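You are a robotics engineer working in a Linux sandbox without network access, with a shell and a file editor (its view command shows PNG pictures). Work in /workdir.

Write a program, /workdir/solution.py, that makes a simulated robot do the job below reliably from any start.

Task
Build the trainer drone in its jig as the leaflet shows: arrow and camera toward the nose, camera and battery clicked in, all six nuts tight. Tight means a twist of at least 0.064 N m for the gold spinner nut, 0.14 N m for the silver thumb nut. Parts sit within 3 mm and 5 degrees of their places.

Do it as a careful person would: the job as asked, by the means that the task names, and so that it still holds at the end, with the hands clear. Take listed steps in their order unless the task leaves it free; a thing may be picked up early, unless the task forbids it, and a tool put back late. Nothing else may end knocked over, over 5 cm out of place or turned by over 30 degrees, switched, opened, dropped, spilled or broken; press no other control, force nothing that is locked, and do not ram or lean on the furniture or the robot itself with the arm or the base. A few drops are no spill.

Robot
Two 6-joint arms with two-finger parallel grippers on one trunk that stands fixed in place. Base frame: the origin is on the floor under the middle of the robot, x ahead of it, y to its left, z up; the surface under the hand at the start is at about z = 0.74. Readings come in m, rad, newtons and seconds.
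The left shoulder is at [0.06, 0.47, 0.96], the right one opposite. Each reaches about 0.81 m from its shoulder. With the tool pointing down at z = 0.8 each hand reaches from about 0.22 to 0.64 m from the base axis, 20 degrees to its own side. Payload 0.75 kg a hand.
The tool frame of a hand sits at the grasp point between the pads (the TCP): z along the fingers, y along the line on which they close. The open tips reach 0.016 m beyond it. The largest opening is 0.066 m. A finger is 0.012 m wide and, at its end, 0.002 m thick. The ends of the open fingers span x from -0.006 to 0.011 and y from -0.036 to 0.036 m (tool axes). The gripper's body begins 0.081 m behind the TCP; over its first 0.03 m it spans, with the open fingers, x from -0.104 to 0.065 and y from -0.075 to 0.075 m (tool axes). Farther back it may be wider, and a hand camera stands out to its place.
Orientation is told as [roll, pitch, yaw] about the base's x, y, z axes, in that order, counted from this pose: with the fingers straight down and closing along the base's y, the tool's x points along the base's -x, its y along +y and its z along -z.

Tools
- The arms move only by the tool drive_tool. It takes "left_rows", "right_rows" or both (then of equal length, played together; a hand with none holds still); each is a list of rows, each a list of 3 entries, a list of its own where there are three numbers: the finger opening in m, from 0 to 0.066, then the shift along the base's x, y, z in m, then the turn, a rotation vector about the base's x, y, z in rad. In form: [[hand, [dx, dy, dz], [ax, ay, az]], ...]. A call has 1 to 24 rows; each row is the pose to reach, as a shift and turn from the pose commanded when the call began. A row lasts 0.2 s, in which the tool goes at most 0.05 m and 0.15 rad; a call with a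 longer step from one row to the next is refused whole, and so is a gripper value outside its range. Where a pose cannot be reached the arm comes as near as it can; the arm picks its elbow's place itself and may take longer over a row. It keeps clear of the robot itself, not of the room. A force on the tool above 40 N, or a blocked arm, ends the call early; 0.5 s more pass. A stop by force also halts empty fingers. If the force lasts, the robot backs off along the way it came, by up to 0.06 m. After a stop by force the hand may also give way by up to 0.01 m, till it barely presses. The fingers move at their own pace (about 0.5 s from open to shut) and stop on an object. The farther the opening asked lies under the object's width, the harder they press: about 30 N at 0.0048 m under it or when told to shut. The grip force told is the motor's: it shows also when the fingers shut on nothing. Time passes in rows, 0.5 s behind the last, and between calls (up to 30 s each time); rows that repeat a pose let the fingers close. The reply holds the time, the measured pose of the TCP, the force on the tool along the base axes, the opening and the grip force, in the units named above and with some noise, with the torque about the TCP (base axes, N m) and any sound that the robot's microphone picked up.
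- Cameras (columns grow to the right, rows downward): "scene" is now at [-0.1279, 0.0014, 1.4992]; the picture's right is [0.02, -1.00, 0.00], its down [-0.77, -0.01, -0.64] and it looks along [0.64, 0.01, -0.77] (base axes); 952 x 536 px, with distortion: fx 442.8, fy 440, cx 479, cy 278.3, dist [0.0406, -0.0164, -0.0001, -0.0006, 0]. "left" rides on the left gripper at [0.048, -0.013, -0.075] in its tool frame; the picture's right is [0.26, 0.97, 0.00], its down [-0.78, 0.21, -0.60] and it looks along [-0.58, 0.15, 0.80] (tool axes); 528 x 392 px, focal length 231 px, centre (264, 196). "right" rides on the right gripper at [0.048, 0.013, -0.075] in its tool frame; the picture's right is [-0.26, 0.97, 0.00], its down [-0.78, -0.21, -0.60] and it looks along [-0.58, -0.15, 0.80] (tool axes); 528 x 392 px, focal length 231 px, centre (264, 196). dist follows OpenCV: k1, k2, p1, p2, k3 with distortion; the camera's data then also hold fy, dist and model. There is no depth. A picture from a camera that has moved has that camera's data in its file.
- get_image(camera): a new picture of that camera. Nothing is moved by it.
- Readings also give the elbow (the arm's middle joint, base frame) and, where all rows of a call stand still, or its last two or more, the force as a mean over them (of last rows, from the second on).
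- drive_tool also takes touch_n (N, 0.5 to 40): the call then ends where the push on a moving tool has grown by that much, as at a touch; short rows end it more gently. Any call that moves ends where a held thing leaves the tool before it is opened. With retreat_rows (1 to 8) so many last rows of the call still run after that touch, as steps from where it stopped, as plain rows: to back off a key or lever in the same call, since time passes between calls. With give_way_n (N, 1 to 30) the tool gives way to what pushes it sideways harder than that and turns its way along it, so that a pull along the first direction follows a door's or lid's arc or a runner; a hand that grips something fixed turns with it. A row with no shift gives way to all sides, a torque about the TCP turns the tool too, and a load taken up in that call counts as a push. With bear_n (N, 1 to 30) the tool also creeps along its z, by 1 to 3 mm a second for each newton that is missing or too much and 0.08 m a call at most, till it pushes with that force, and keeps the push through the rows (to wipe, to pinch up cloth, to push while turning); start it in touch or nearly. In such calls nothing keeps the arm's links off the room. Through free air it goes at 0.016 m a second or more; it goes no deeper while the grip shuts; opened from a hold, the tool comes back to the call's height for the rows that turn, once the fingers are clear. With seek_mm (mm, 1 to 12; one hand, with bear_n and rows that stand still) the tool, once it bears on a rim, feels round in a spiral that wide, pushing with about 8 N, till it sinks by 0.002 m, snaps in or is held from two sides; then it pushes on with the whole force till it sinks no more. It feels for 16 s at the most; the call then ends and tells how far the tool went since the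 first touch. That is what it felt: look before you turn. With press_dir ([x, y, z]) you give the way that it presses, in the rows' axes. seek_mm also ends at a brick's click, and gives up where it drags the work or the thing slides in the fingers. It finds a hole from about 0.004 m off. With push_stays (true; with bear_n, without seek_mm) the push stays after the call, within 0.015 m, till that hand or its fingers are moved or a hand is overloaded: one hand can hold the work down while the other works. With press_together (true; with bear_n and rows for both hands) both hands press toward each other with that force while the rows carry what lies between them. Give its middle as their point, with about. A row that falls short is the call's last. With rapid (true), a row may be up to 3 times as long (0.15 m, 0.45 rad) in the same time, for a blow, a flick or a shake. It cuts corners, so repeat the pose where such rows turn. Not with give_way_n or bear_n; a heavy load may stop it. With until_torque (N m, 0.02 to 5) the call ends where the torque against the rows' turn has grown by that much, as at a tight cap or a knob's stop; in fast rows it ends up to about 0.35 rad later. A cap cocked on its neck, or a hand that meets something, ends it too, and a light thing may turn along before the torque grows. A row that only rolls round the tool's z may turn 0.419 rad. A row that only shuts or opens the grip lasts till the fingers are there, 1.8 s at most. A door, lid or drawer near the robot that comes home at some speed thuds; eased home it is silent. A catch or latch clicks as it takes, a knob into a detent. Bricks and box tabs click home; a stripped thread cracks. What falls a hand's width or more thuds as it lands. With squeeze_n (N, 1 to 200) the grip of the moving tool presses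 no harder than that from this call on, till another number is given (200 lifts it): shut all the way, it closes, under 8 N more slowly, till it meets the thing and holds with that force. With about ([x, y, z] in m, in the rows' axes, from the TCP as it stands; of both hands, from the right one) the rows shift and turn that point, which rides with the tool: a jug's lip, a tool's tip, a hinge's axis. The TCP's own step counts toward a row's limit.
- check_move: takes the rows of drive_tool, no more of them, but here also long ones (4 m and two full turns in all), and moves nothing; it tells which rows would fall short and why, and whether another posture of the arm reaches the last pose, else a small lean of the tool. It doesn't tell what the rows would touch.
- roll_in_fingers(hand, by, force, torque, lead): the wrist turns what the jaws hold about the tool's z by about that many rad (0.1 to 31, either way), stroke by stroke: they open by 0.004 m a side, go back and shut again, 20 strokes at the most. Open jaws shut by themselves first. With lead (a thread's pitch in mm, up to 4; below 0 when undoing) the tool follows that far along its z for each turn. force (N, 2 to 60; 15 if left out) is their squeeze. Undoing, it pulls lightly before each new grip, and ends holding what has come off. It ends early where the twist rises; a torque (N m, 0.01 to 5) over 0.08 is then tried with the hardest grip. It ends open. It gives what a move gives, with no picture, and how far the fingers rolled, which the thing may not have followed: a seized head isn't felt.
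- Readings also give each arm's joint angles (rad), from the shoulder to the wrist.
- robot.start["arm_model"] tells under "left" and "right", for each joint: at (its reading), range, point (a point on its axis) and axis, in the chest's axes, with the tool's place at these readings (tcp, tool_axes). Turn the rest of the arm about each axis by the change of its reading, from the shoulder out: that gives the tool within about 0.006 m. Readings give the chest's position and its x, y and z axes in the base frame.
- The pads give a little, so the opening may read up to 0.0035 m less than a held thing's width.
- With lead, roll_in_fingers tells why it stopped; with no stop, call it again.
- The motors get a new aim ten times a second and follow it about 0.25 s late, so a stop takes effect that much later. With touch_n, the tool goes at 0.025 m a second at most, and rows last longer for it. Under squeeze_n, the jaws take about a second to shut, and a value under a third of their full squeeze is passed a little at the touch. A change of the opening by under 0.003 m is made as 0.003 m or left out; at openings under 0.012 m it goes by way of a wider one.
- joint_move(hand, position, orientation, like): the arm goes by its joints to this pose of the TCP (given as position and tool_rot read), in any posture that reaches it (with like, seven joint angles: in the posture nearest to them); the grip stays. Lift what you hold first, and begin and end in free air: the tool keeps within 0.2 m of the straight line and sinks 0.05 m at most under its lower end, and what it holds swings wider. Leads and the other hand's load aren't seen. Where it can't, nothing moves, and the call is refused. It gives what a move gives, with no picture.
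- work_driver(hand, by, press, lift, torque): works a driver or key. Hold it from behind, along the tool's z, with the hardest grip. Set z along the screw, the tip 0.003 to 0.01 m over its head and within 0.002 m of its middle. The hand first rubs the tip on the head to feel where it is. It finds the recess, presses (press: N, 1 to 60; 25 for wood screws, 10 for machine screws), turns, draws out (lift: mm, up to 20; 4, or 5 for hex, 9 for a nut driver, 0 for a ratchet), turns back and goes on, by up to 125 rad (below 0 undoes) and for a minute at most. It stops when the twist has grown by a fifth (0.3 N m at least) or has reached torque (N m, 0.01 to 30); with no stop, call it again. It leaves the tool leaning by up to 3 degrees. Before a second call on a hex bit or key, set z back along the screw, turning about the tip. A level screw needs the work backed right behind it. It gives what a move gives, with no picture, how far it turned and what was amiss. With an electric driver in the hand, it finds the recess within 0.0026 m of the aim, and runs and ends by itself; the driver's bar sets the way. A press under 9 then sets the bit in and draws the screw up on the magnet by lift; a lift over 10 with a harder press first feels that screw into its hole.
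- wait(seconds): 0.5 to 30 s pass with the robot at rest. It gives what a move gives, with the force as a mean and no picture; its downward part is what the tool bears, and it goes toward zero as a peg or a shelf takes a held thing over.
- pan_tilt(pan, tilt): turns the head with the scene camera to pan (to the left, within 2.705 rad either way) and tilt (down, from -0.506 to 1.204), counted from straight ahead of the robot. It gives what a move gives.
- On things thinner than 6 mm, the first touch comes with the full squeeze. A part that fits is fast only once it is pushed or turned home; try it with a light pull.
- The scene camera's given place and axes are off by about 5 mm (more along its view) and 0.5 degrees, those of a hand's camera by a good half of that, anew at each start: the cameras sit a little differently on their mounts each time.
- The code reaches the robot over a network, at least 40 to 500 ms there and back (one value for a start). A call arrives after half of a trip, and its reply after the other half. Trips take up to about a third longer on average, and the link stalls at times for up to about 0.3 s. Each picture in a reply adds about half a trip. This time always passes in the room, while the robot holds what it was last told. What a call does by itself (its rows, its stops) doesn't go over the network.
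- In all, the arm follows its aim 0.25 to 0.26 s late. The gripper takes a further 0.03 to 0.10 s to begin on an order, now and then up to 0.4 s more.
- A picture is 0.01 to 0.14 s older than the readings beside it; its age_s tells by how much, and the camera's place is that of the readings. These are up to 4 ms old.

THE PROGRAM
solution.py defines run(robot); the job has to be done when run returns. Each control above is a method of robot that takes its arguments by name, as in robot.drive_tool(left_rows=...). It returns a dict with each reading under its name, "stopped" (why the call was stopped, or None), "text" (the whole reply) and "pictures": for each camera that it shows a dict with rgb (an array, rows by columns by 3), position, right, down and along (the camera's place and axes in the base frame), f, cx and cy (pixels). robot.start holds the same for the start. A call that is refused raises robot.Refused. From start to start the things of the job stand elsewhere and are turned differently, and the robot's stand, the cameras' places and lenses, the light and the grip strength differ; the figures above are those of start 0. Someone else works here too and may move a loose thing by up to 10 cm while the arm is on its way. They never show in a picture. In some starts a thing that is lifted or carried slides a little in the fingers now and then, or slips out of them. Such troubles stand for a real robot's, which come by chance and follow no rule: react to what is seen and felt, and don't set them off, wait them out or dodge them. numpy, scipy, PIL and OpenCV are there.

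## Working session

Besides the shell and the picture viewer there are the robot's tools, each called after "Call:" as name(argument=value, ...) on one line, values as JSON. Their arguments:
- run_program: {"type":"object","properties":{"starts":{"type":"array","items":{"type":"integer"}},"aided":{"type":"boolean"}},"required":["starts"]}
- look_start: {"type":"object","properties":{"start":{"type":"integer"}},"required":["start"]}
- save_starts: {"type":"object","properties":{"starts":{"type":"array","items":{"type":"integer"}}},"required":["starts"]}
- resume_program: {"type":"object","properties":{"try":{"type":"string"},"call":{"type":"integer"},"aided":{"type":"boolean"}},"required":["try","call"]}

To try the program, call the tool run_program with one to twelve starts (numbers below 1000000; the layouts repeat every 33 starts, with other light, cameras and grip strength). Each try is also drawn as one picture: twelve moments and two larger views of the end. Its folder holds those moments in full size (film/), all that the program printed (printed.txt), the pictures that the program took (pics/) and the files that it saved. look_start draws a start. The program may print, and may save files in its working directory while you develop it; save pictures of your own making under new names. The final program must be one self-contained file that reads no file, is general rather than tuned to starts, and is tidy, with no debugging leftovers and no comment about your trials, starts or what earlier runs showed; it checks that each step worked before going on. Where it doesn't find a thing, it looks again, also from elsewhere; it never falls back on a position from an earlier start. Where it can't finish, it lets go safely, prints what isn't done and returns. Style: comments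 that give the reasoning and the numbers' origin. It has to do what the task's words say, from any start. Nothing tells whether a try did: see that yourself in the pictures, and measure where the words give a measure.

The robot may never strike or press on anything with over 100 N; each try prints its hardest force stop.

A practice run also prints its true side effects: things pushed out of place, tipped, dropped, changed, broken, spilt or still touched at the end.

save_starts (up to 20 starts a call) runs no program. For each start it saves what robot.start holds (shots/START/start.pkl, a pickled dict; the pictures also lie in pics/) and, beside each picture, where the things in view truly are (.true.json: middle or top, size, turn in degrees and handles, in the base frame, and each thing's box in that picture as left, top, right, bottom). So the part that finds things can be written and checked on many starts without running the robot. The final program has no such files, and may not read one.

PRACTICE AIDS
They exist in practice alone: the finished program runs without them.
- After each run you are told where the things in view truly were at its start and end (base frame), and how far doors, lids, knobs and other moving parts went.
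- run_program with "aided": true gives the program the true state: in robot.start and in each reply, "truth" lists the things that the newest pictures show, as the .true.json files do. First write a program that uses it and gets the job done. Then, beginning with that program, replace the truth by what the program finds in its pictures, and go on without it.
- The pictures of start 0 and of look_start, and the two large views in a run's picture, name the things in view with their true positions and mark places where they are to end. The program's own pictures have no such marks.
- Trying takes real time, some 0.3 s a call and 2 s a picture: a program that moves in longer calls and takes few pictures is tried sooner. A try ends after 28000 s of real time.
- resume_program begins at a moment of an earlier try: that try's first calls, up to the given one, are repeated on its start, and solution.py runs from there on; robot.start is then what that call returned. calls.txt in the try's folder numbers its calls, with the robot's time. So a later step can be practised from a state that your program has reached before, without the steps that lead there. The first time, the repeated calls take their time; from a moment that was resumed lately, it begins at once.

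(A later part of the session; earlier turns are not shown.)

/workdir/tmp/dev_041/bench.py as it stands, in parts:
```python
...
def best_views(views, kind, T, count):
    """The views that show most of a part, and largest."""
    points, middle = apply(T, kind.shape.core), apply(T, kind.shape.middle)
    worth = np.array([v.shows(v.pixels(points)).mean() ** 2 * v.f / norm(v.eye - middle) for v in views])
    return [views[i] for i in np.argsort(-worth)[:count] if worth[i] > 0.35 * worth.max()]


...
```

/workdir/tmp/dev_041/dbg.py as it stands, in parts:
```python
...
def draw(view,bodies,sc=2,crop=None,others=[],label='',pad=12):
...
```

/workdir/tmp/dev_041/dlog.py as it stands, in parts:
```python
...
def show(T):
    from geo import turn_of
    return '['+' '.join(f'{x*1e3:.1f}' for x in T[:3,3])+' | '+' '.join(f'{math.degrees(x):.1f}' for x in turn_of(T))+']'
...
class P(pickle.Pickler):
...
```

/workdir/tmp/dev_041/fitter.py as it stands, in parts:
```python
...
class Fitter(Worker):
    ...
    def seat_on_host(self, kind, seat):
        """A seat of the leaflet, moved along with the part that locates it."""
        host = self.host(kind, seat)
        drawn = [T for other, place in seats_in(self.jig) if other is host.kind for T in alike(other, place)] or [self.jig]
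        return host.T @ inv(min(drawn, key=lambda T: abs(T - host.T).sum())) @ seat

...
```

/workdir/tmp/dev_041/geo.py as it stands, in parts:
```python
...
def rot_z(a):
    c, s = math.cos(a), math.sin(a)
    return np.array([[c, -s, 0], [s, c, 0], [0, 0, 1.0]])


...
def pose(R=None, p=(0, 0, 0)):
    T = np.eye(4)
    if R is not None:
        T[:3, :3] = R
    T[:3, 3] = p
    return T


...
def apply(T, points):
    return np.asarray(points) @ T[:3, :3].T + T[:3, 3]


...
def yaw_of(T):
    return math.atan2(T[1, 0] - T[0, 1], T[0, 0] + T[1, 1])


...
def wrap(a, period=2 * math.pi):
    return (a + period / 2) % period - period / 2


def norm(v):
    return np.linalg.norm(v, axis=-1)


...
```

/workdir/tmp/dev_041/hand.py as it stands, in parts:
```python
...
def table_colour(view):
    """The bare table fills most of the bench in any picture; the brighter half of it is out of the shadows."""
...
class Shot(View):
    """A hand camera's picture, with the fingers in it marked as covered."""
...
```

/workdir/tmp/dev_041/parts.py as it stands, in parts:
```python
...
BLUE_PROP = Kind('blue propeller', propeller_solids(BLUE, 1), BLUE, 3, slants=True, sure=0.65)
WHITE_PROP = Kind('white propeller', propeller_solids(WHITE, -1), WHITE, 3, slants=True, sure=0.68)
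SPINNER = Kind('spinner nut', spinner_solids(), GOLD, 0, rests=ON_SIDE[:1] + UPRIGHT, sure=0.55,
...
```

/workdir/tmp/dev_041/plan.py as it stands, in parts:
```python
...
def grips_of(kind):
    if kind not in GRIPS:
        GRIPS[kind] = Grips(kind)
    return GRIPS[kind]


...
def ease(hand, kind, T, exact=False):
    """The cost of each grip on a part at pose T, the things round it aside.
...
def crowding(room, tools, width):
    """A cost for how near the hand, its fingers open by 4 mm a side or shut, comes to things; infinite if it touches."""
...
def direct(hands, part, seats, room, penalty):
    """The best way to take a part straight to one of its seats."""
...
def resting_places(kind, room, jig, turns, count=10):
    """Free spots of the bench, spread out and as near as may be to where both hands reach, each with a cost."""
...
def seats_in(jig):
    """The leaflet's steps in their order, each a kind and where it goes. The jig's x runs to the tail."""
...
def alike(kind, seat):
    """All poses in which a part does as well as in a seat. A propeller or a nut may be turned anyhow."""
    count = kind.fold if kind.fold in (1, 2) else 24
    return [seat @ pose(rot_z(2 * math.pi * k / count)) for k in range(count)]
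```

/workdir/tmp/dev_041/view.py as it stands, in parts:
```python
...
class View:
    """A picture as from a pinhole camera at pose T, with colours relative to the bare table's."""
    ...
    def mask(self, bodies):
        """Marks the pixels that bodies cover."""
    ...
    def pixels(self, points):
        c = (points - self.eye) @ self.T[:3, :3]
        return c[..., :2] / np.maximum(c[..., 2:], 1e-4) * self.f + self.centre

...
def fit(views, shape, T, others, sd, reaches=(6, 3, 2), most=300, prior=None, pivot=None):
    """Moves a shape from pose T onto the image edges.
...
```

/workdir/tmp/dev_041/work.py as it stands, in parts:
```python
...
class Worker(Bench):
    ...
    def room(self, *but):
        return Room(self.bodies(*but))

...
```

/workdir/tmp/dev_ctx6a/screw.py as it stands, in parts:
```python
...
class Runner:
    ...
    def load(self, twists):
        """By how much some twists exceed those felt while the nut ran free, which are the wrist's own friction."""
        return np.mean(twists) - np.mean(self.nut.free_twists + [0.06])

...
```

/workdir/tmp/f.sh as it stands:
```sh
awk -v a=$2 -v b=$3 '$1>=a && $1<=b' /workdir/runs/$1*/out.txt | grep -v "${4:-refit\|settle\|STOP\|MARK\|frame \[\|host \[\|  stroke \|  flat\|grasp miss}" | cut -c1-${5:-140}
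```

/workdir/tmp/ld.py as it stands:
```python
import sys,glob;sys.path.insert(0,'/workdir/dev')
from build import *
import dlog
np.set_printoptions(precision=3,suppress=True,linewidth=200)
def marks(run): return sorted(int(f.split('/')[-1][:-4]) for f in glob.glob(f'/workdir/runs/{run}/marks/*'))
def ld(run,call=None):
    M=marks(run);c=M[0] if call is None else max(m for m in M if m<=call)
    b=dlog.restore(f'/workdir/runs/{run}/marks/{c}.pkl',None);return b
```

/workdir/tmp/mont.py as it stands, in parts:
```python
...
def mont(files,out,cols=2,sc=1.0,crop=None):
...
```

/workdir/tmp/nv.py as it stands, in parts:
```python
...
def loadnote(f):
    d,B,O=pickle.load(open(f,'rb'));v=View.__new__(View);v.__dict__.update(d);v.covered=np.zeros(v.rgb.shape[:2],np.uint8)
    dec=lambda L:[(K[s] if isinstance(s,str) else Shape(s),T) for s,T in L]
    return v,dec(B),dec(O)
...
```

```bash
cd /workdir/tmp; python - <<'E'
from ld import *
b=ld('041_start113',330);kind,seat=seats_in(b.jig)[1];seat=b.seat_on_host(kind,seat)
p=b.last_carried;print(show(p.T),show(seat));room=b.room(p);g=grips_of(kind)
print('direct',direct(b.hands,p,alike(kind,seat),room,0.).cost)
for h in b.hands:
    c=ease(h,kind,seat,True);k=np.flatnonzero(np.isfinite(c));cr=crowding(room,seat@g.T[k],g.width[k]);t=ease(h,kind,p.T)
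    print(h.side,len(k))
    for i in np.argsort(c[k]+cr)[:8]:
        j=k[i];print('  ',g.centre[j]*1e3,'z',(seat@g.T[j])[:3,2],'y',(seat@g.T[j])[:3,1],round(c[j],2),cr[i],'take',round(t[j],2))
pl=resting_places(kind,room,b.jig,kind.rests);print(len(pl),sorted({(round(apply(T,kind.shape.middle)[0],2),round(apply(T,kind.shape.middle)[1],2)) for T,_ in pl}))
E
grep -n "ARM_HOLDS\|ROUGH =" -A2 ../dev/parts.py | head -12
```

```text
[402.7 -294.6 740.0 | 0.0 0.0 60.0] [555.2 -48.7 766.3 | -0.1 -0.0 44.9]
direct inf
left 16
   [123.5   0.   15. ] z [ 0.473 -0.475 -0.742] y [-0.708 -0.706  0.   ] 1.89 0.0 take inf
   [123.5   0.   15. ] z [ 0.525 -0.527 -0.668] y [-0.708 -0.706  0.   ] 2.29 0.0 take inf
   [123.5   0.   15. ] z [ 0.371 -0.645 -0.668] y [-0.867 -0.499  0.   ] 2.96 0.15 take inf
   [123.5   0.   15. ] z [ 0.404 -0.702 -0.587] y [ 0.867  0.499 -0.   ] 3.18 0.0 take inf
   [123.5   0.   15. ] z [ 0.718 -0.194 -0.668] y [-0.26  -0.966  0.001] 3.27 0.0 take inf
   [123.5   0.   15. ] z [ 0.579 -0.336 -0.742] y [-0.501 -0.865  0.001] 3.72 0.0 take inf
   [123.5   0.   15. ] z [ 0.643 -0.373 -0.668] y [-0.501 -0.865  0.001] 3.73 0.0 take inf
   [123.5   0.   15. ] z [ 0.782 -0.211 -0.587] y [ 0.26   0.966 -0.001] 4.24 0.0 take inf
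right 5
   [62.   0.   6.5] z [ 0.527  0.524 -0.669] y [-0.706  0.708 -0.001] 3.23 inf take inf
   [62.   0.   6.5] z [ 0.474  0.471 -0.743] y [-0.706  0.708 -0.001] 1.62 inf take 1.75
   [62.   0.   6.5] z [ 0.417  0.414 -0.809] y [-0.706  0.708 -0.001] 4.56 inf take 1.02
   [84.   0.   6.5] z [ 0.527  0.524 -0.669] y [ 0.706 -0.708  0.001] 4.26 inf take inf
   [84.   0.   6.5] z [ 0.527  0.524 -0.669] y [-0.706  0.708 -0.001] 3.71 inf take inf
24 [(np.float64(0.4), np.float64(-0.14)), (np.float64(0.4), np.float64(0.1)), (np.float64(0.42), np.float64(-0.07)), (np.float64(0.42), np.float64(0.0)), (np.float64(0.42), np.float64(0.17)), (np.float64(0.43), np.float64(0.23)), (np.float64(0.44), np.float64(-0.23)), (np.float64(0.46), np.float64(0.13)), (np.float64(0.54), np.float64(0.13)), (np.float64(0.6), np.float64(0.13))]
142:ROUGH = 2.0
143-
144-
--
155:ARM_HOLDS = (across(1, 62, 0, 6.5, 13.9) + across(1, 84, 0, 6.5, 13.9, 0.1) + round_about(MOTOR_X, 15, 27, 1.4))
156-
157-
--
194:RED_ARM = Kind('red motor arm', arm_solids(RED, CRIMSON), RED, falls=ON_SIDE, sure=0.45, holds=ARM_HOLDS)
195:GREY_ARM = Kind('grey motor arm', arm_solids(SLATE, SILVER), SLATE, falls=ON_SIDE, holds=ARM_HOLDS)
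196-CLAMP_PLATE = Kind('clamp plate', clamp_solids(), RED, 2, falls=ON_SIDE, slants=True,
197-                   holds=round_about(-STUD_X, 18, 11.4) + round_about(STUD_X, 18, 11.4))
```

```bash
cd /workdir; bash tmp/f.sh 041_start115 460 600 'settle\|frame \[\|  flat\|MARK\|grasp\|refit\|slid\|in hand\|closed' 190 | head -20; bash tmp/f.sh 041_start115 700 1523 'settle\|frame \[\|  flat\|MARK\|grasp\|refit\|slid\|in hand\|closed\|raised' 190 | grep "inspect\|search" | head; cd tmp; python - <<'E'
from ld import *
b=ld('041_start115');print([(p.kind.name,p.middle,round(float(p.match),2)) for p in b.loose+b.fixtures if p.kind in (THUMB_NUT,BATTERY,PEG_BOARD)+PROPS])
E
cd ..; python tmp/nv.py 041_start115 3 0.8 '0466*' '0482*' '0493*'; ls runs/041_start115/pics | head -3
```

```text
 460 PLACED battery plate [0.2 0.7 0.2 | -0.0 -0.0 -0.3] 0.66 free [0.2 0.7 0.2 | -0.2 -0.1 -0.3] 0.66
 466 inspect thumb nut [-11.1 2.3 8.4 | -1.1 7.7 0.7] 0.28 foot -0.76 tilt 0.04 at [ 0.562 -0.238  0.749]
 466 TROUBLE the thumb nut is not where it should be 
 472 frame raised 0.98 [-0.6 -0.9 0.7 | -0.4 -0.1 0.2] 0.61
 478 search thumb nut 1 -> 0 [(array([0.564, 0.293, 0.747]), np.float64(0.82)), (array([ 0.558, -0.119,  0.753]), np.float64(0.72))]
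 482 inspect thumb nut [-5.4 -16.5 2.4 | 0.0 2.3 5.1] 0.60 foot 8.03 tilt 5.05 at [ 0.553 -0.136  0.755]
 482 TROUBLE no hand gets at the thumb nut 
 489 frame raised 1.02 [-0.6 -1.0 0.6 | -0.5 -0.2 0.2] 0.60
 493 inspect thumb nut [-0.2 0.8 8.5 | 1.0 -0.7 -0.6] 0.67 foot 18.37 tilt 1.22 at [ 0.552 -0.135  0.765]
 493 TROUBLE the thumb nut is not where it should be 
 499 frame raised 0.96 [-0.6 -1.0 0.5 | -0.7 -0.1 0.2] 0.61
 585 search thumb nut 1 -> 1 [(array([0.564, 0.293, 0.747]), np.float64(0.82))]
 585 TROUBLE the thumb nut is nowhere to be seen 
 592 frame raised 1.12 [-0.6 -1.1 0.7 | -0.6 -0.1 0.2] 0.61
 599 inspect thumb nut [0.2 -1.1 -0.3 | -2.1 2.1 0.0] 0.76 foot -0.40 tilt 2.75 at [0.565 0.292 0.746]
 599 move thumb nut left 2.07 True [510.5 -50.5 810.4 | 0.0 -0.1 -90.1] hold [0. 0. 8.] lean 35.96
 784 search thumb nut 1 -> 1 []
 871 search thumb nut 1 -> 1 []
 958 search thumb nut 1 -> 1 []
1045 search thumb nut 1 -> 0 [(array([0.565, 0.032, 0.749]), np.float64(0.8))]
1050 inspect thumb nut [1.5 -8.5 7.6 | 69.1 69.0 68.6] 0.35 foot 0.58 tilt 0.00 at [0.573 0.024 0.75 ]
1148 search thumb nut 1 -> 1 []
1244 search thumb nut 1 -> 1 []
1331 search thumb nut 1 -> 0 [(array([0.552, 0.029, 0.761]), np.float64(0.71))]
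1336 inspect thumb nut [5.4 -3.6 -14.3 | -2.6 -1.3 -127.5] 0.73 foot 0.02 tilt 0.00 at [0.558 0.027 0.747]
1352 inspect battery [0.6 1.2 1.8 | 0.1 0.6 -0.5] 0.67 foot -0.14 tilt 0.30 at [0.611 0.073 0.756]
[('blue propeller', array([0.524, 0.191, 0.763]), 0.82), ('blue propeller', array([0.524, 0.327, 0.764]), 0.81), ('battery', array([0.612, 0.074, 0.754]), 0.63), ('thumb nut', array([0.564, 0.293, 0.747]), 0.82), ('thumb nut', array([ 0.569, -0.249,  0.746]), 0.65), ('peg board', array([0.459, 0.26 , 0.752]), 0.64)]
6
000_left.json
000_left.png
000_right.json
```

View /workdir/tmp/m.png

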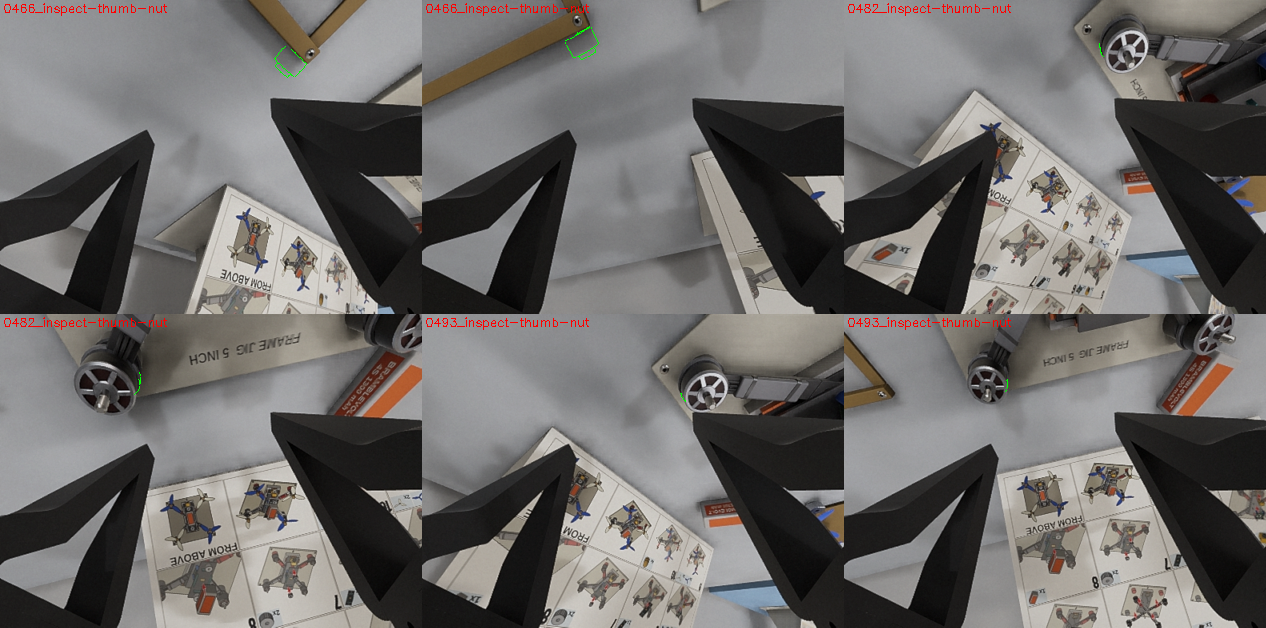

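```bash
cd /workdir; ls runs/041_start115/pics | sed -n '100,104p'; ls runs/041_start115/pics | wc -l; cat runs/041_start115/pics/$(ls runs/041_start115/pics | grep json | sed -n 20p); sed -n 1,60p dev/view.py; sed -n '/^class Finder/,$p' dev/find.py; sed -n '1,/^class Finder/p' dev/find.py
```

```text
1028_right.png
1032_left.json
1032_left.png
1034_left.json
1034_left.png
1206
{"position": [0.32, 0.3575, 1.0026], "right": [-0.0594, 0.9978, 0.0294], "down": [0.8095, 0.0309, 0.5862], "along": [0.5841, 0.0585, -0.8096], "f": 231.2, "cx": 264.0, "cy": 196.0, "age_s": 0.111}from shape import *
from paints import *
#--


class View:
    """A picture as from a pinhole camera at pose T, with colours relative to the bare table's."""

    def __init__(self, picture, white, T=None):
        rgb = picture['rgb']
        self.f, self.centre = picture['f'], np.array([picture['cx'], picture['cy']]) - 0.5
        if 'dist' in picture:
            K = np.array([[self.f, 0, self.centre[0]], [0, picture['fy'], self.centre[1]], [0, 0, 1]])
            pinhole = K.copy()
            pinhole[1, 1] = self.f
            maps = cv2.initUndistortRectifyMap(K, np.array(picture['dist'], float), None, pinhole,
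                                               rgb.shape[1::-1], cv2.CV_32FC1)
            rgb = cv2.remap(rgb, *maps, cv2.INTER_CUBIC, borderMode=cv2.BORDER_REPLICATE)
        self.rgb, self.white = rgb, np.float32(white)
        self.size = np.array(rgb.shape[1::-1])
        self.T = camera_pose(picture) if T is None else T
        self.covered = np.zeros(rgb.shape[:2], np.uint8)

    @property
    def eye(self):
        return self.T[:3, 3]

    @property
    def image(self):
        return self.rgb / self.white

    def cropped(self, centre, radius):
        """The part of the picture that shows a ball, or None if there is none."""
        uv = self.pixels(centre + radius * np.array([(x, y, z) for x in (-1, 1) for y in (-1, 1) for z in (-0.4, 0.6)]))
        (u0, v0), (u1, v1) = np.clip([uv.min(0), uv.max(0)], 0, self.size).astype(int)
        if min(u1 - u0, v1 - v0) < 12:
            return None
        view = copy.copy(self)
        view.rgb, view.covered = self.rgb[v0:v1, u0:u1], self.covered[v0:v1, u0:u1]
        view.centre, view.size = self.centre - (u0, v0), np.array([u1 - u0, v1 - v0])
        return view

    def mask(self, bodies):
        """Marks the pixels that bodies cover."""
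        mask = np.zeros(self.rgb.shape[:2], np.uint8)
        for shape, T in bodies:
            for low, high, _, _ in shape.solids:
                corners = apply(T, np.vstack([low, high]))
                if ((corners - self.eye) @ self.T[:3, 2]).min() > 0:
                    uv = np.clip(self.pixels(corners), -9999, 9999)
                    cv2.fillConvexPoly(mask, cv2.convexHull(np.rint(uv).astype(np.int32)), 1)
        return mask

    def pixels(self, points):
        c = (points - self.eye) @ self.T[:3, :3]
        return c[..., :2] / np.maximum(c[..., 2:], 1e-4) * self.f + self.centre

    def rays(self, uv):
        xy = (np.asarray(uv, float) - self.centre) / self.f
        return unit(np.concatenate([xy, np.ones_like(xy[..., :1])], -1)) @ self.T[:3, :3].T
class Finder:
    """Tries a part at all places and turns in one view, with edges and paints smeared so that a near miss scores."""

    def __init__(self, view):
        self.view, self.cache, self.explained = view, {}, np.zeros_like(view.covered)
        image = cv2.GaussianBlur(view.image, (0, 0), 0.7)
        gx, gy = (cv2.Sobel(image, -1, *d, scale=0.125) for d in ((1, 0), (0, 1)))
        xx, xy, yy = (gx * gx).sum(2), (gx * gy).sum(2), (gy * gy).sum(2)
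        strength = (xx + yy) / (0.15 + image.mean(2)) ** 2
        strength = strength / (strength + 0.05 ** 2) * (view.covered == 0)
        angle = np.arctan2(2 * xy, xx - yy)
        self.edges = np.stack([strength * np.maximum(0, np.cos(angle - 2 * math.pi * k / BINS)) ** 2
                               for k in range(BINS)]).astype(np.float32)

    def smeared(self, paint, reach):
        if (paint, reach) not in self.cache:
            disc = cv2.getStructuringElement(cv2.MORPH_ELLIPSE, (2 * reach + 1,) * 2)
            if paint is None:
                layers = np.stack([cv2.blur(cv2.dilate(e, disc), (3, 3)) for e in self.edges])
            else:
                layers = cv2.dilate(likeness(self.view.image, paint).astype(np.float32) * (self.view.covered == 0), disc)
            self.cache[paint, reach] = layers.astype(np.float16)
        return self.cache[paint, reach]

    def lookup(self, points):
        uv = self.view.pixels(points)
        u, v = np.moveaxis(np.clip(np.rint(uv), 0, self.view.size - 1).astype(int), -1, 0)
        return u, v, self.view.shows(uv, 0)

    def score(self, pattern, places, turns, reach):
        """The score of each place (rows) at each turn (columns); edges out of sight count for a little."""
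        points = np.einsum('tij,pj->tpi', turns, pattern.points)
        u, v, shown = self.lookup(places[:, None, None] + points)
        middle = places.mean(0) + points
        d = self.view.pixels(middle + MM * np.einsum('tij,pj->tpi', turns, pattern.along)) - self.view.pixels(middle)
        bins = np.rint(np.arctan2(d[..., 0], -d[..., 1]) * BINS / math.pi).astype(int) % BINS
        value = self.smeared(None, reach)[bins, v, u].astype(np.float32)
        for paint in np.unique(pattern.paints):
            k = pattern.paints == paint
            value[..., k] *= 0.15 + 0.85 * self.smeared(paint, reach)[v[..., k], u[..., k]].astype(np.float32)
        return np.where(shown, value, 0.25).mean(2)

    def guesses(self, kind, R, centre, span, count, lift=0.0, apart=0.5):
        """The likeliest distinct poses of a kind that rests as R, with its key paint within span of a centre.

        Poses in one place count as distinct when they are turned apart by so many rad.
        """
        name = kind, R.round(3).tobytes()
        if name not in PATTERNS:
            PATTERNS[name] = Pattern(kind, R)
        pattern = PATTERNS[name]
        pixel = norm(self.view.eye - (*centre, TABLE)) / self.view.f
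        step = max(1.5 * pixel, 0.035 * pattern.radius, 1.5 * MM)
        reach = int(np.clip(round(step / pixel), 1, 5))
        x, y = (np.arange(c - s, c + s, step) for c, s in zip(centre, np.broadcast_to(span, 2)))
        places = np.stack([*np.meshgrid(x, y), np.full((len(y), len(x)), pattern.anchor[2] + lift)], -1).reshape(-1, 3)
        u, v, shown = self.lookup(places)
        places = places[shown & (self.explained[v, u] == 0)]
        # Only the places that have edges of the key paint round them are worth turning the part on.
        a, r = np.arange(12) * math.pi / 6, np.resize(np.quantile(norm(pattern.spot[:, :2]), (0.3, 0.7)), 12)
        u, v, _ = self.lookup(places[:, None] + np.column_stack([r * np.cos(a), r * np.sin(a), 0 * a]))
        edge = self.smeared(None, reach).max(0)
        promise = (self.smeared(kind.key, reach + 1)[v, u].astype(np.float32) * edge[v, u]).mean(1)
        yaws = np.arange(0, pattern.period, 1.6 * step / pattern.radius)
        turns = np.array([rot_z(yaw) for yaw in yaws])
        order = np.argsort(-promise)[:30000 // len(yaws)]
        places = places[order[promise[order] > 0.12]]
        if not len(places):
            return []
        # Edge directions are worked out once for each patch of the table.
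        patch = np.unique(np.rint(places[:, :2] / 0.06), axis=0, return_inverse=True)[1].ravel()
        scores = np.zeros((len(places), len(yaws)))
        for k in range(patch.max() + 1):
            scores[patch == k] = self.score(pattern, places[patch == k], turns, reach)
        found = []
        while len(found) < count and scores.max() > 0.3:
            i, j = np.unravel_index(scores.argmax(), scores.shape)
            found.append((scores[i, j], pose(turns[j], places[i]) @ pattern.T))
            scores[np.ix_(norm(places - places[i]) < max(0.012, 0.3 * pattern.radius),
                          abs(wrap(yaws - yaws[j], pattern.period)) < apart)] = 0
        return found
from arm import *
#--
BINS = 8


class Pattern:
    """The edges of a resting part as seen from above, round the spot that its key paint marks."""

    def __init__(self, kind, R):
        T = kind.resting(R)
        above = View({'rgb': np.zeros((800, 800, 3), np.uint8), 'f': 3000.0, 'cx': 400.5, 'cy': 400.5}, 1, pose(DOWN, (0, 0, 2.5)))
        o = Outline(above, kind.shape, T, [], 400)
        vivid = np.where(o.paints == UNKNOWN, -1, SCATTER[o.paints] + 0.2 * abs(LIGHT[o.paints] - 1))
        paints = np.where(vivid[0] > vivid[1], *o.paints)
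        # Edges are drawn by their weight, and every paint gets a share however little of it there is.
        share = np.cumsum(o.weight * (o.weight > 0.5) * (paints != UNKNOWN) / np.sqrt(np.bincount(paints)[paints]))
        k = np.searchsorted(share, (np.arange(64) + 0.5) / 64 * share[-1])
        points, keyed = apply(T, o.points[k]), paints[k] == kind.key
        # Of several patches of the key paint, the one nearest its first edge is taken.
        first = points[np.argmax(keyed)]
        self.anchor = points[keyed & (norm(points - first) < 0.045)].mean(0)
        self.spot = points[keyed & (norm(points - first) < 0.045)] - self.anchor
        self.points, self.paints = points - self.anchor, paints[k]
        self.along = unit((kind.shape.b - kind.shape.a)[o.edge[k]]) @ R.T
        self.T, self.radius = shifted(T, -self.anchor), norm(self.points[:, :2]).max()
        upright = R[2, 2] > 0.9
        self.period = 2 * math.pi / (kind.fold or 1e6) if upright else 2 * math.pi


PATTERNS = {}


class Finder:
```

```bash
cd /workdir/tmp; cat >> ld.py <<'E'
import json,os
from PIL import Image
def pic(run,call):
    f=[f for f in glob.glob(f'/workdir/runs/{run}/pics/{call:03d}_*.png')]
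    if not f: return None,None
    d=json.load(open(f[0][:-3]+'json'));d={k:np.array(v) if isinstance(v,list) else v for k,v in d.items()};d['rgb']=np.array(Image.open(f[0]).convert('RGB'));return f[0].split('_')[-1][:-4],d
def shots_of(b,run,a,z,width=None):
    out=[]
    for c in range(a,z+1):
        side,d=pic(run,c)
        if side in('left','right'):
            h=next(h for h in b.hands if h.side==side);h.width=WIDEST if width is None else width;s=Shot(h,d);s.call=c;out.append(s)
    return out
def scene_of(b,run,c):
    d=pic(run,c)[1];v=View(d,table_colour(View(d,1.0)));v.T=b.scene_error@v.T;return v
E
python - <<'E'
from ld import *
from dbg import draw,mont
run='041_start115';b=ld(run,702);print(sorted(f.split('/')[-1] for f in glob.glob(f'/workdir/runs/{run}/pics/*scene.png'))[:8])
T=pose(None,(0.503,0.158,TABLE));ims=[]
for a,z in((28,79),(710,784)):
  S=shots_of(b,run,a,z)
  for s in best_views(S,THUMB_NUT,T,5):
    F=fit([s],THUMB_NUT.shape,T,[],FLAT,(6,3,2));c=s.pixels(T[:3,3]);c=np.clip(c,45,s.size-45);ims.append(draw(s,[(THUMB_NUT.shape,F[0])],250,np.r_[c-45,c+45].astype(int),[],f'{s.call} {F[1]:.2f}'))
mont(ims,'/workdir/tmp/m.png',5)
E
```

```text
['000_scene.png', '010_scene.png', '101_scene.png', '1021_scene.png', '1069_scene.png', '1108_scene.png', '1173_scene.png', '1212_scene.png']
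```

View /workdir/tmp/m.png

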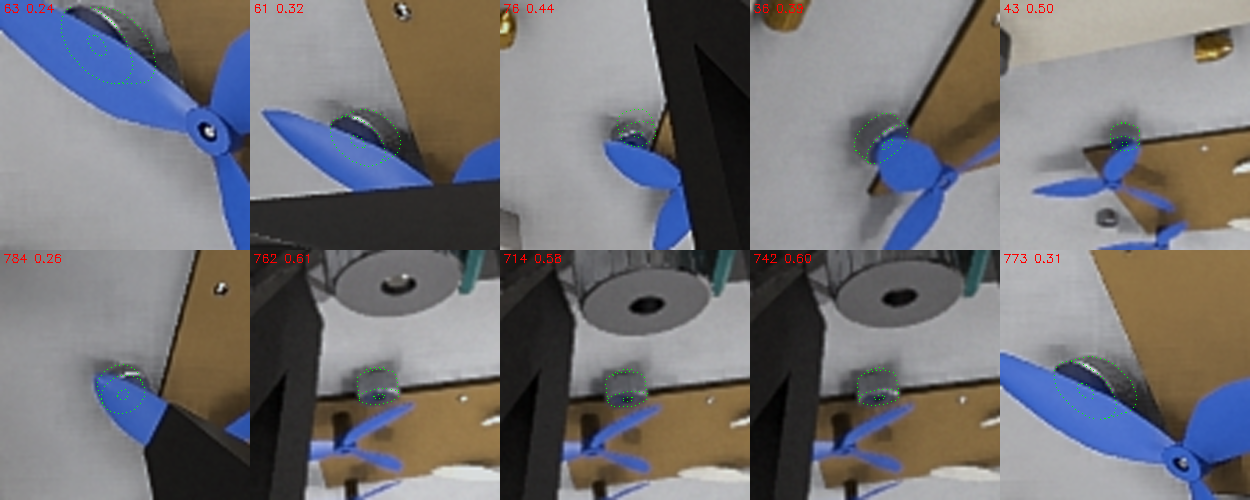

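```bash
cd /workdir; bash tmp/f.sh 041_start109 914 1302 'frame \[\|  flat\|MARK\|refit\|host\|raised\|bear\|seen\|peck' 150 | grep -v "slid\|in hand" | head -70; grep -E "^(9[0-9][0-9]|1[0-2][0-9][0-9]) " runs/041_start109/truth.txt | grep -o "^[0-9]* \|white prop[^;]*" | paste -s -d' ' | sed 's/ \([0-9]*\)  /\n\1 /g' | sed 's/white propeller//g' | awk '{k=$0; sub(/^[0-9]* /,"",k); if(k!=p && k!="")print; p=k}' | cut -c1-130 | head -0
```

```text
 914 PLACED blue propeller [-0.0 0.2 0.2 | 0.0 0.0 0.0] 0.57 free [-0.2 0.1 0.6 | 1.0 0.7 0.1] 0.59
 923 PLACED grey motor arm [-0.3 1.2 0.2 | 0.0 -0.1 -1.8] 0.64 free [-0.4 1.0 0.5 | 0.2 -0.0 -1.7] 0.64
 930 inspect white propeller [0.6 -1.2 -0.0 | -0.1 -0.5 0.3] 0.75 foot 5.88 tilt 0.72 at [0.454 0.248 0.749]
 930 move white propeller left 1.85 False [320.0 120.0 740.0 | 0.0 0.0 60.0] hold [0. 0. 5.] lean 15.90
 934   settle [ 0.734 -0.115  0.633]
 935 grasp miss [0.0 1.2 1.8 | -0.2 0.2 0.0]
 936 closed 11.00 of 12.60 [1.1 2.2 1.5 | -0.4 0.5 -0.1]
 941 set down [-1.3 -3.1 1.3 | -0.5 0.5 -0.3]
 949 inspect white propeller [-2.4 -1.4 -2.3 | 0.8 0.2 -0.9] 0.80 foot -2.39 tilt 0.85 at [0.32  0.117 0.741]
 949 move white propeller right 1.06 True [584.0 -83.8 792.0 | -0.1 -0.1 28.2] hold [0. 0. 5.] lean 23.81
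 954   settle [1.444 1.046 2.179]
 955   settle [0.552 1.664 2.388]
 957 grasp miss [-2.9 1.2 3.8 | -0.2 -0.3 0.2]
 958 closed 11.00 of 12.60 [-1.8 0.5 4.0 | -0.1 0.0 0.1]
 961 STOP drive_tool stopped in row 17 (right hand): the held thing left the tool; the commanded pose is now the measured one
 961 TROUBLE the right hand was stopped: stopped in row 17 (right hand): the held thing left the tool; the commanded pose is now the measured one 
 987 PLACED grey motor arm [0.1 0.1 -0.0 | 0.0 0.0 0.0] 0.60 free [0.1 0.0 0.2 | 0.2 0.2 0.1] 0.60
 993 search white propeller 1 -> 0 [(array([0.433, 0.383, 0.764]), np.float64(0.83)), (array([ 0.516, -0.088,  0.758]), np.float64(0.81))]
 997 inspect white propeller [-1.2 -0.8 -0.3 | -0.5 -1.2 0.4] 0.71 foot 1.83 tilt 21.59 at [ 0.516 -0.089  0.757]
 997 move white propeller right 0.89 True [584.2 -83.7 791.9 | -0.2 0.0 148.3] hold [0. 0. 5.] lean 14.05
1001   settle [1.599 0.302 1.837]
1002   settle [1.631 0.668 1.535]
1004 grasp miss [-0.1 -2.1 -1.2 | 0.6 -0.2 0.1]
1005 closed 0.00 of 12.60 [0.7 -2.5 -1.6 | 0.6 -0.2 0.1]
1005 TROUBLE the fingers missed the white propeller 
1022 PLACED grey motor arm [0.3 -0.0 0.1 | 0.0 -0.1 0.5] 0.61 free [0.3 -0.2 0.4 | 0.2 -0.1 0.5] 0.60
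1026 inspect white propeller [4.5 -1.8 -2.2 | 0.3 -0.9 0.8] 0.70 foot 1.23 tilt 22.86 at [ 0.52  -0.087  0.757]
1026 move white propeller right 1.31 True [585.1 -83.3 792.2 | -0.3 0.1 148.7] hold [0. 0. 5.] lean 14.60
1030   settle [ 1.336 -0.095  1.842]
1031   settle [ 0.023 -0.493 -1.745]
1033 grasp miss [-0.1 -1.5 -1.3 | 0.4 -0.2 0.1]
1034 closed 0.00 of 12.60 [0.6 -2.0 0.3 | 0.4 0.0 0.0]
1034 TROUBLE the fingers missed the white propeller 
1069 PLACED grey motor arm [-0.4 -0.1 -0.0 | -0.0 0.0 -0.1] 0.58 free [-0.4 -0.3 0.4 | 0.1 0.3 0.1] 0.58
1073 inspect white propeller [4.5 0.1 -2.2 | -2.2 -1.8 -5.7] 0.73 foot 1.27 tilt 24.42 at [ 0.521 -0.084  0.758]
1073 move white propeller right 1.66 True [584.7 -83.2 792.1 | -0.3 0.1 163.7] hold [0. 0. 5.] lean 15.12
1077   settle [ 0.281  0.124 -1.553]
1078   settle [-0.312  0.273 -0.907]
1079 grasp miss [0.9 2.4 -2.1 | -0.5 0.5 0.2]
1080 closed 0.00 of 12.60 [0.1 3.3 -2.4 | -0.7 0.4 0.3]
1080 TROUBLE the fingers missed the white propeller 
1106 PLACED grey motor arm [-0.1 -0.2 0.0 | 0.0 -0.0 0.3] 0.58 free [-0.1 -0.2 0.1 | 0.1 -0.0 0.3] 0.58
1110 inspect white propeller [4.0 -3.1 -2.0 | 0.2 -0.3 0.8] 0.75 foot 1.26 tilt 25.77 at [ 0.527 -0.083  0.759]
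1110 move white propeller right 1.74 True [584.9 -82.8 792.2 | -0.3 0.1 148.9] hold [0. 0. 5.] lean 15.94
1114   settle [ 1.186 -0.588  1.123]
1115   settle [-0.123  0.577 -0.237]
1116 grasp miss [-0.3 -1.6 -1.8 | 0.2 -0.3 -0.1]
1117 closed 0.00 of 12.60 [0.7 -3.7 -1.6 | 0.8 -0.0 -0.0]
1117 TROUBLE the fingers missed the white propeller 
1152 PLACED grey motor arm [-0.1 -0.0 -0.0 | -0.0 0.0 0.4] 0.58 free [-0.1 0.0 -0.1 | -0.0 -0.0 0.4] 0.58
1156 inspect white propeller [3.0 -2.5 -1.7 | 0.3 -1.4 0.5] 0.75 foot 0.92 tilt 27.66 at [ 0.53  -0.083  0.759]
1156 move white propeller right 1.95 True [585.4 -82.2 792.1 | -0.3 0.1 164.3] hold [0. 0. 5.] lean 17.89
1160   settle [1.712 0.249 0.298]
1161   settle [-0.953  0.73  -0.736]
1163 grasp miss [0.7 3.0 -2.1 | -0.8 0.2 0.2]
1164 closed 0.00 of 12.60 [0.8 3.5 -2.4 | -0.8 0.2 0.1]
1164 TROUBLE the fingers missed the white propeller 
1199 PLACED grey motor arm [-0.0 -0.0 -0.0 | -0.0 0.0 0.2] 0.59 free [-0.1 -0.1 0.4 | 0.0 0.3 0.3] 0.58
1203 inspect white propeller [-1.7 0.3 -1.1 | 0.9 2.5 1.7] 0.74 foot 1.10 tilt 26.22 at [ 0.53  -0.084  0.759]
1203 move white propeller right 2.14 True [585.7 -81.9 792.0 | -0.3 0.2 179.5] hold [0. 0. 5.] lean 16.09
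1207   settle [1.102 0.458 1.993]
1208   settle [ 0.053  0.025 -0.909]
1209 grasp miss [-0.1 -1.1 -1.6 | 0.2 -0.3 -0.0]
1210 closed 0.00 of 12.60 [0.3 -1.2 0.4 | 0.3 -0.2 -0.1]
1210 TROUBLE the fingers missed the white propeller 
1227 PLACED grey motor arm [0.7 -0.2 0.0 | -0.0 -0.0 0.6] 0.57 free [0.7 -0.2 0.1 | 0.1 0.0 0.6] 0.57
1231 inspect white propeller [7.0 -3.6 -2.8 | -0.5 -2.4 -1.0] 0.73 foot 1.29 tilt 28.82 at [ 0.536 -0.081  0.76 ]
1231 move white propeller right 2.36 True [586.9 -81.6 792.1 | -0.3 0.1 165.1] hold [0. 0. 5.] lean 18.44
1235   settle [-0.354 -0.456 -1.324]
1236   settle [-0.026  0.692  0.809]
```

```bash
cd /workdir/tmp; cat > t50.py <<'E'
from ld import *
from nv import loadnote
import re
res=[]
for d in sorted(glob.glob('/workdir/runs/041*')+glob.glob('/workdir/runs/040*')):
    L=open(d+'/out.txt').read().split('\n');seen={int(l.split()[0]):l for l in L if ' seen [' in l};eng={int(l.split()[0]) for l in L if 'MARK engaged' in l}
    for f in sorted(glob.glob(d+'/notes/*sight*')):
        c=int(f.split('/')[-1][:4])
        if c<900 or c not in seen or not(c in eng or (d[-3:],c) in {('118',1572),('118',1564),('112',1617),('109',1649),('114',1036),('117',1175)}): continue
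        v,B,O=loadnote(f)
        if B[0][0] is not SPINNER.shape: continue
        nut=B[0][1];v.covered=cv2.dilate(v.mask([B[0],O[-1]]),np.ones((5,5),np.uint8))
        k=min((i for i,(s,T) in enumerate(O) if s in(BLUE_PROP.shape,WHITE_PROP.shape)),key=lambda i:norm(O[i][1][:2,3]-nut[:2,3]));s,P=O[k];oth=O[:k]+O[k+1:-1]+[B[1]]
        shaft=apply(B[1][1],(MOTOR_X,0,0))
        best=max((fit([v],s,P@pose(rot_z(y)),oth,[2.5*MM,2.5*MM,.2*MM,.002,.002,.1],(8,5,3,2),200) for y in np.arange(-1,1.01,.17)),key=lambda x:x[1])
        print(d[-3:],c,'in' if c in eng else '--','arm',((nut[:2,3]-shaft[:2])*1e3).round(1),'prop',((nut-best[0])[:2,3]*1e3).round(1),'yaw',round(math.degrees(wrap(yaw_of(best[0])-yaw_of(P),2*math.pi/3))),round(best[1],2),int(best[2]))
E
python t50.py
```

```text
102 1246 in arm [-83471.2 -90853.1] prop [ 0.7 -2.2] yaw 0 0.68 445
102 1419 in arm [-86823.7  87653.3] prop [2.5 0.2] yaw -1 0.55 631
103 1220 in arm [-85210.5 -89224.3] prop [-0.1 -0.9] yaw 0 0.69 403
103 1449 in arm [-89039.8  85403. ] prop [-0.3  0.7] yaw -3 0.79 523
103 1595 in arm [ 89361.6 -85065.2] prop [-0.2 -0.5] yaw -2 0.8 655
104 1092 in arm [-87397.1 -87083. ] prop [-0.1  0.1] yaw -1 0.65 274
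104 1226 in arm [-87883.   86591.8] prop [0.  0.1] yaw -1 0.74 228
104 1350 in arm [ 89099.8 -85339.4] prop [-0.4 -0.5] yaw 1 0.7 360
104 1466 in arm [91268.1 83018.5] prop [ 1.  -0.2] yaw 0 0.58 371
106 1008 in arm [-89002.6 -85440.9] prop [-0.2  0. ] yaw 0 0.72 444
106 1194 in arm [-88692.   85765.4] prop [-0.4  1.1] yaw -1 0.72 574
106 1384 in arm [ 90639.  -83702.8] prop [-0.6 -0.8] yaw -1 0.69 337
106 1511 in arm [84125.9 90244. ] prop [ 0.3 -0.9] yaw -3 0.6 251
109 1468 in arm [-89007.2 -85436.8] prop [-0.4 -0.1] yaw 0 0.74 260
109 1649 -- arm [-84691.4  89713.7] prop [ 0.5 -0. ] yaw 1 0.8 504
109 1755 in arm [-84247.4  90134.1] prop [-0.2  0.6] yaw 1 0.81 500
111 1247 in arm [-89344.2 -85083.6] prop [-0.   0.2] yaw 0 0.77 327
111 1502 in arm [-91293.3  82978.4] prop [ 0.7 -0.1] yaw -1 0.77 258
111 1745 in arm [ 88313.1 -86154.6] prop [-0.1  0.3] yaw 3 0.75 300
111 2003 in arm [84542.9 89847.5] prop [ 0.2 -0.3] yaw 2 0.76 723
112 1210 in arm [-90777.1 -83550.6] prop [ 0.9 -1. ] yaw -1 0.79 285
112 1416 in arm [-84917.5  89502.9] prop [0.  0.2] yaw -1 0.67 241
112 1617 -- arm [ 90238.3 -84134.8] prop [1.9 1.9] yaw 2 0.72 263
112 1730 in arm [ 90071.7 -84311.5] prop [-0.9 -1.4] yaw 3 0.18 442
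114 1036 -- arm [-82010.2 -92174.1] prop [ 0.2 -0.3] yaw 0 0.74 625
117 1175 -- arm [-83457.9 -90863.4] prop [ 1.5 -0.6] yaw 0 0.72 383
117 1190 in arm [-83642.4 -90693.2] prop [-0.3 -0.2] yaw 0 0.74 395
117 1444 in arm [-89477.  84939.] prop [-0.1  0.3] yaw 0 0.75 248
117 1618 in arm [ 88965.3 -85480.9] prop [-0.6 -0.7] yaw -4 0.6 347
117 1746 in arm [91662.4 82581.3] prop [0.4 0.1] yaw -7 0.71 642
118 1269 in arm [-88954.6 -85491.4] prop [-0.7  0.2] yaw 0 0.79 246
118 1564 -- arm [-83907.7  90448.5] prop [-2.7 -2.8] yaw -1 0.78 416
118 1572 -- arm [-84066.4  90303.8] prop [-8.1 -6. ] yaw -1 0.75 391
118 1574 in arm [-83977.5  90385.6] prop [-7.5 -4.6] yaw 0 0.74 387
118 1680 in arm [-83335.9  90975.5] prop [ 0.2 -1.1] yaw 43 0.33 190
119 1057 in arm [-88649.1 -85808.3] prop [-0.3  0. ] yaw 0 0.68 372
119 1299 in arm [-88805.6  85640.3] prop [0.3 1. ] yaw -5 0.72 324
119 1581 in arm [ 89812.1 -84589.9] prop [-0.8 -0.9] yaw -1 0.7 416
119 1782 in arm [82468.8 91764. ] prop [ 0.  -0.3] yaw -1 0.74 320
```

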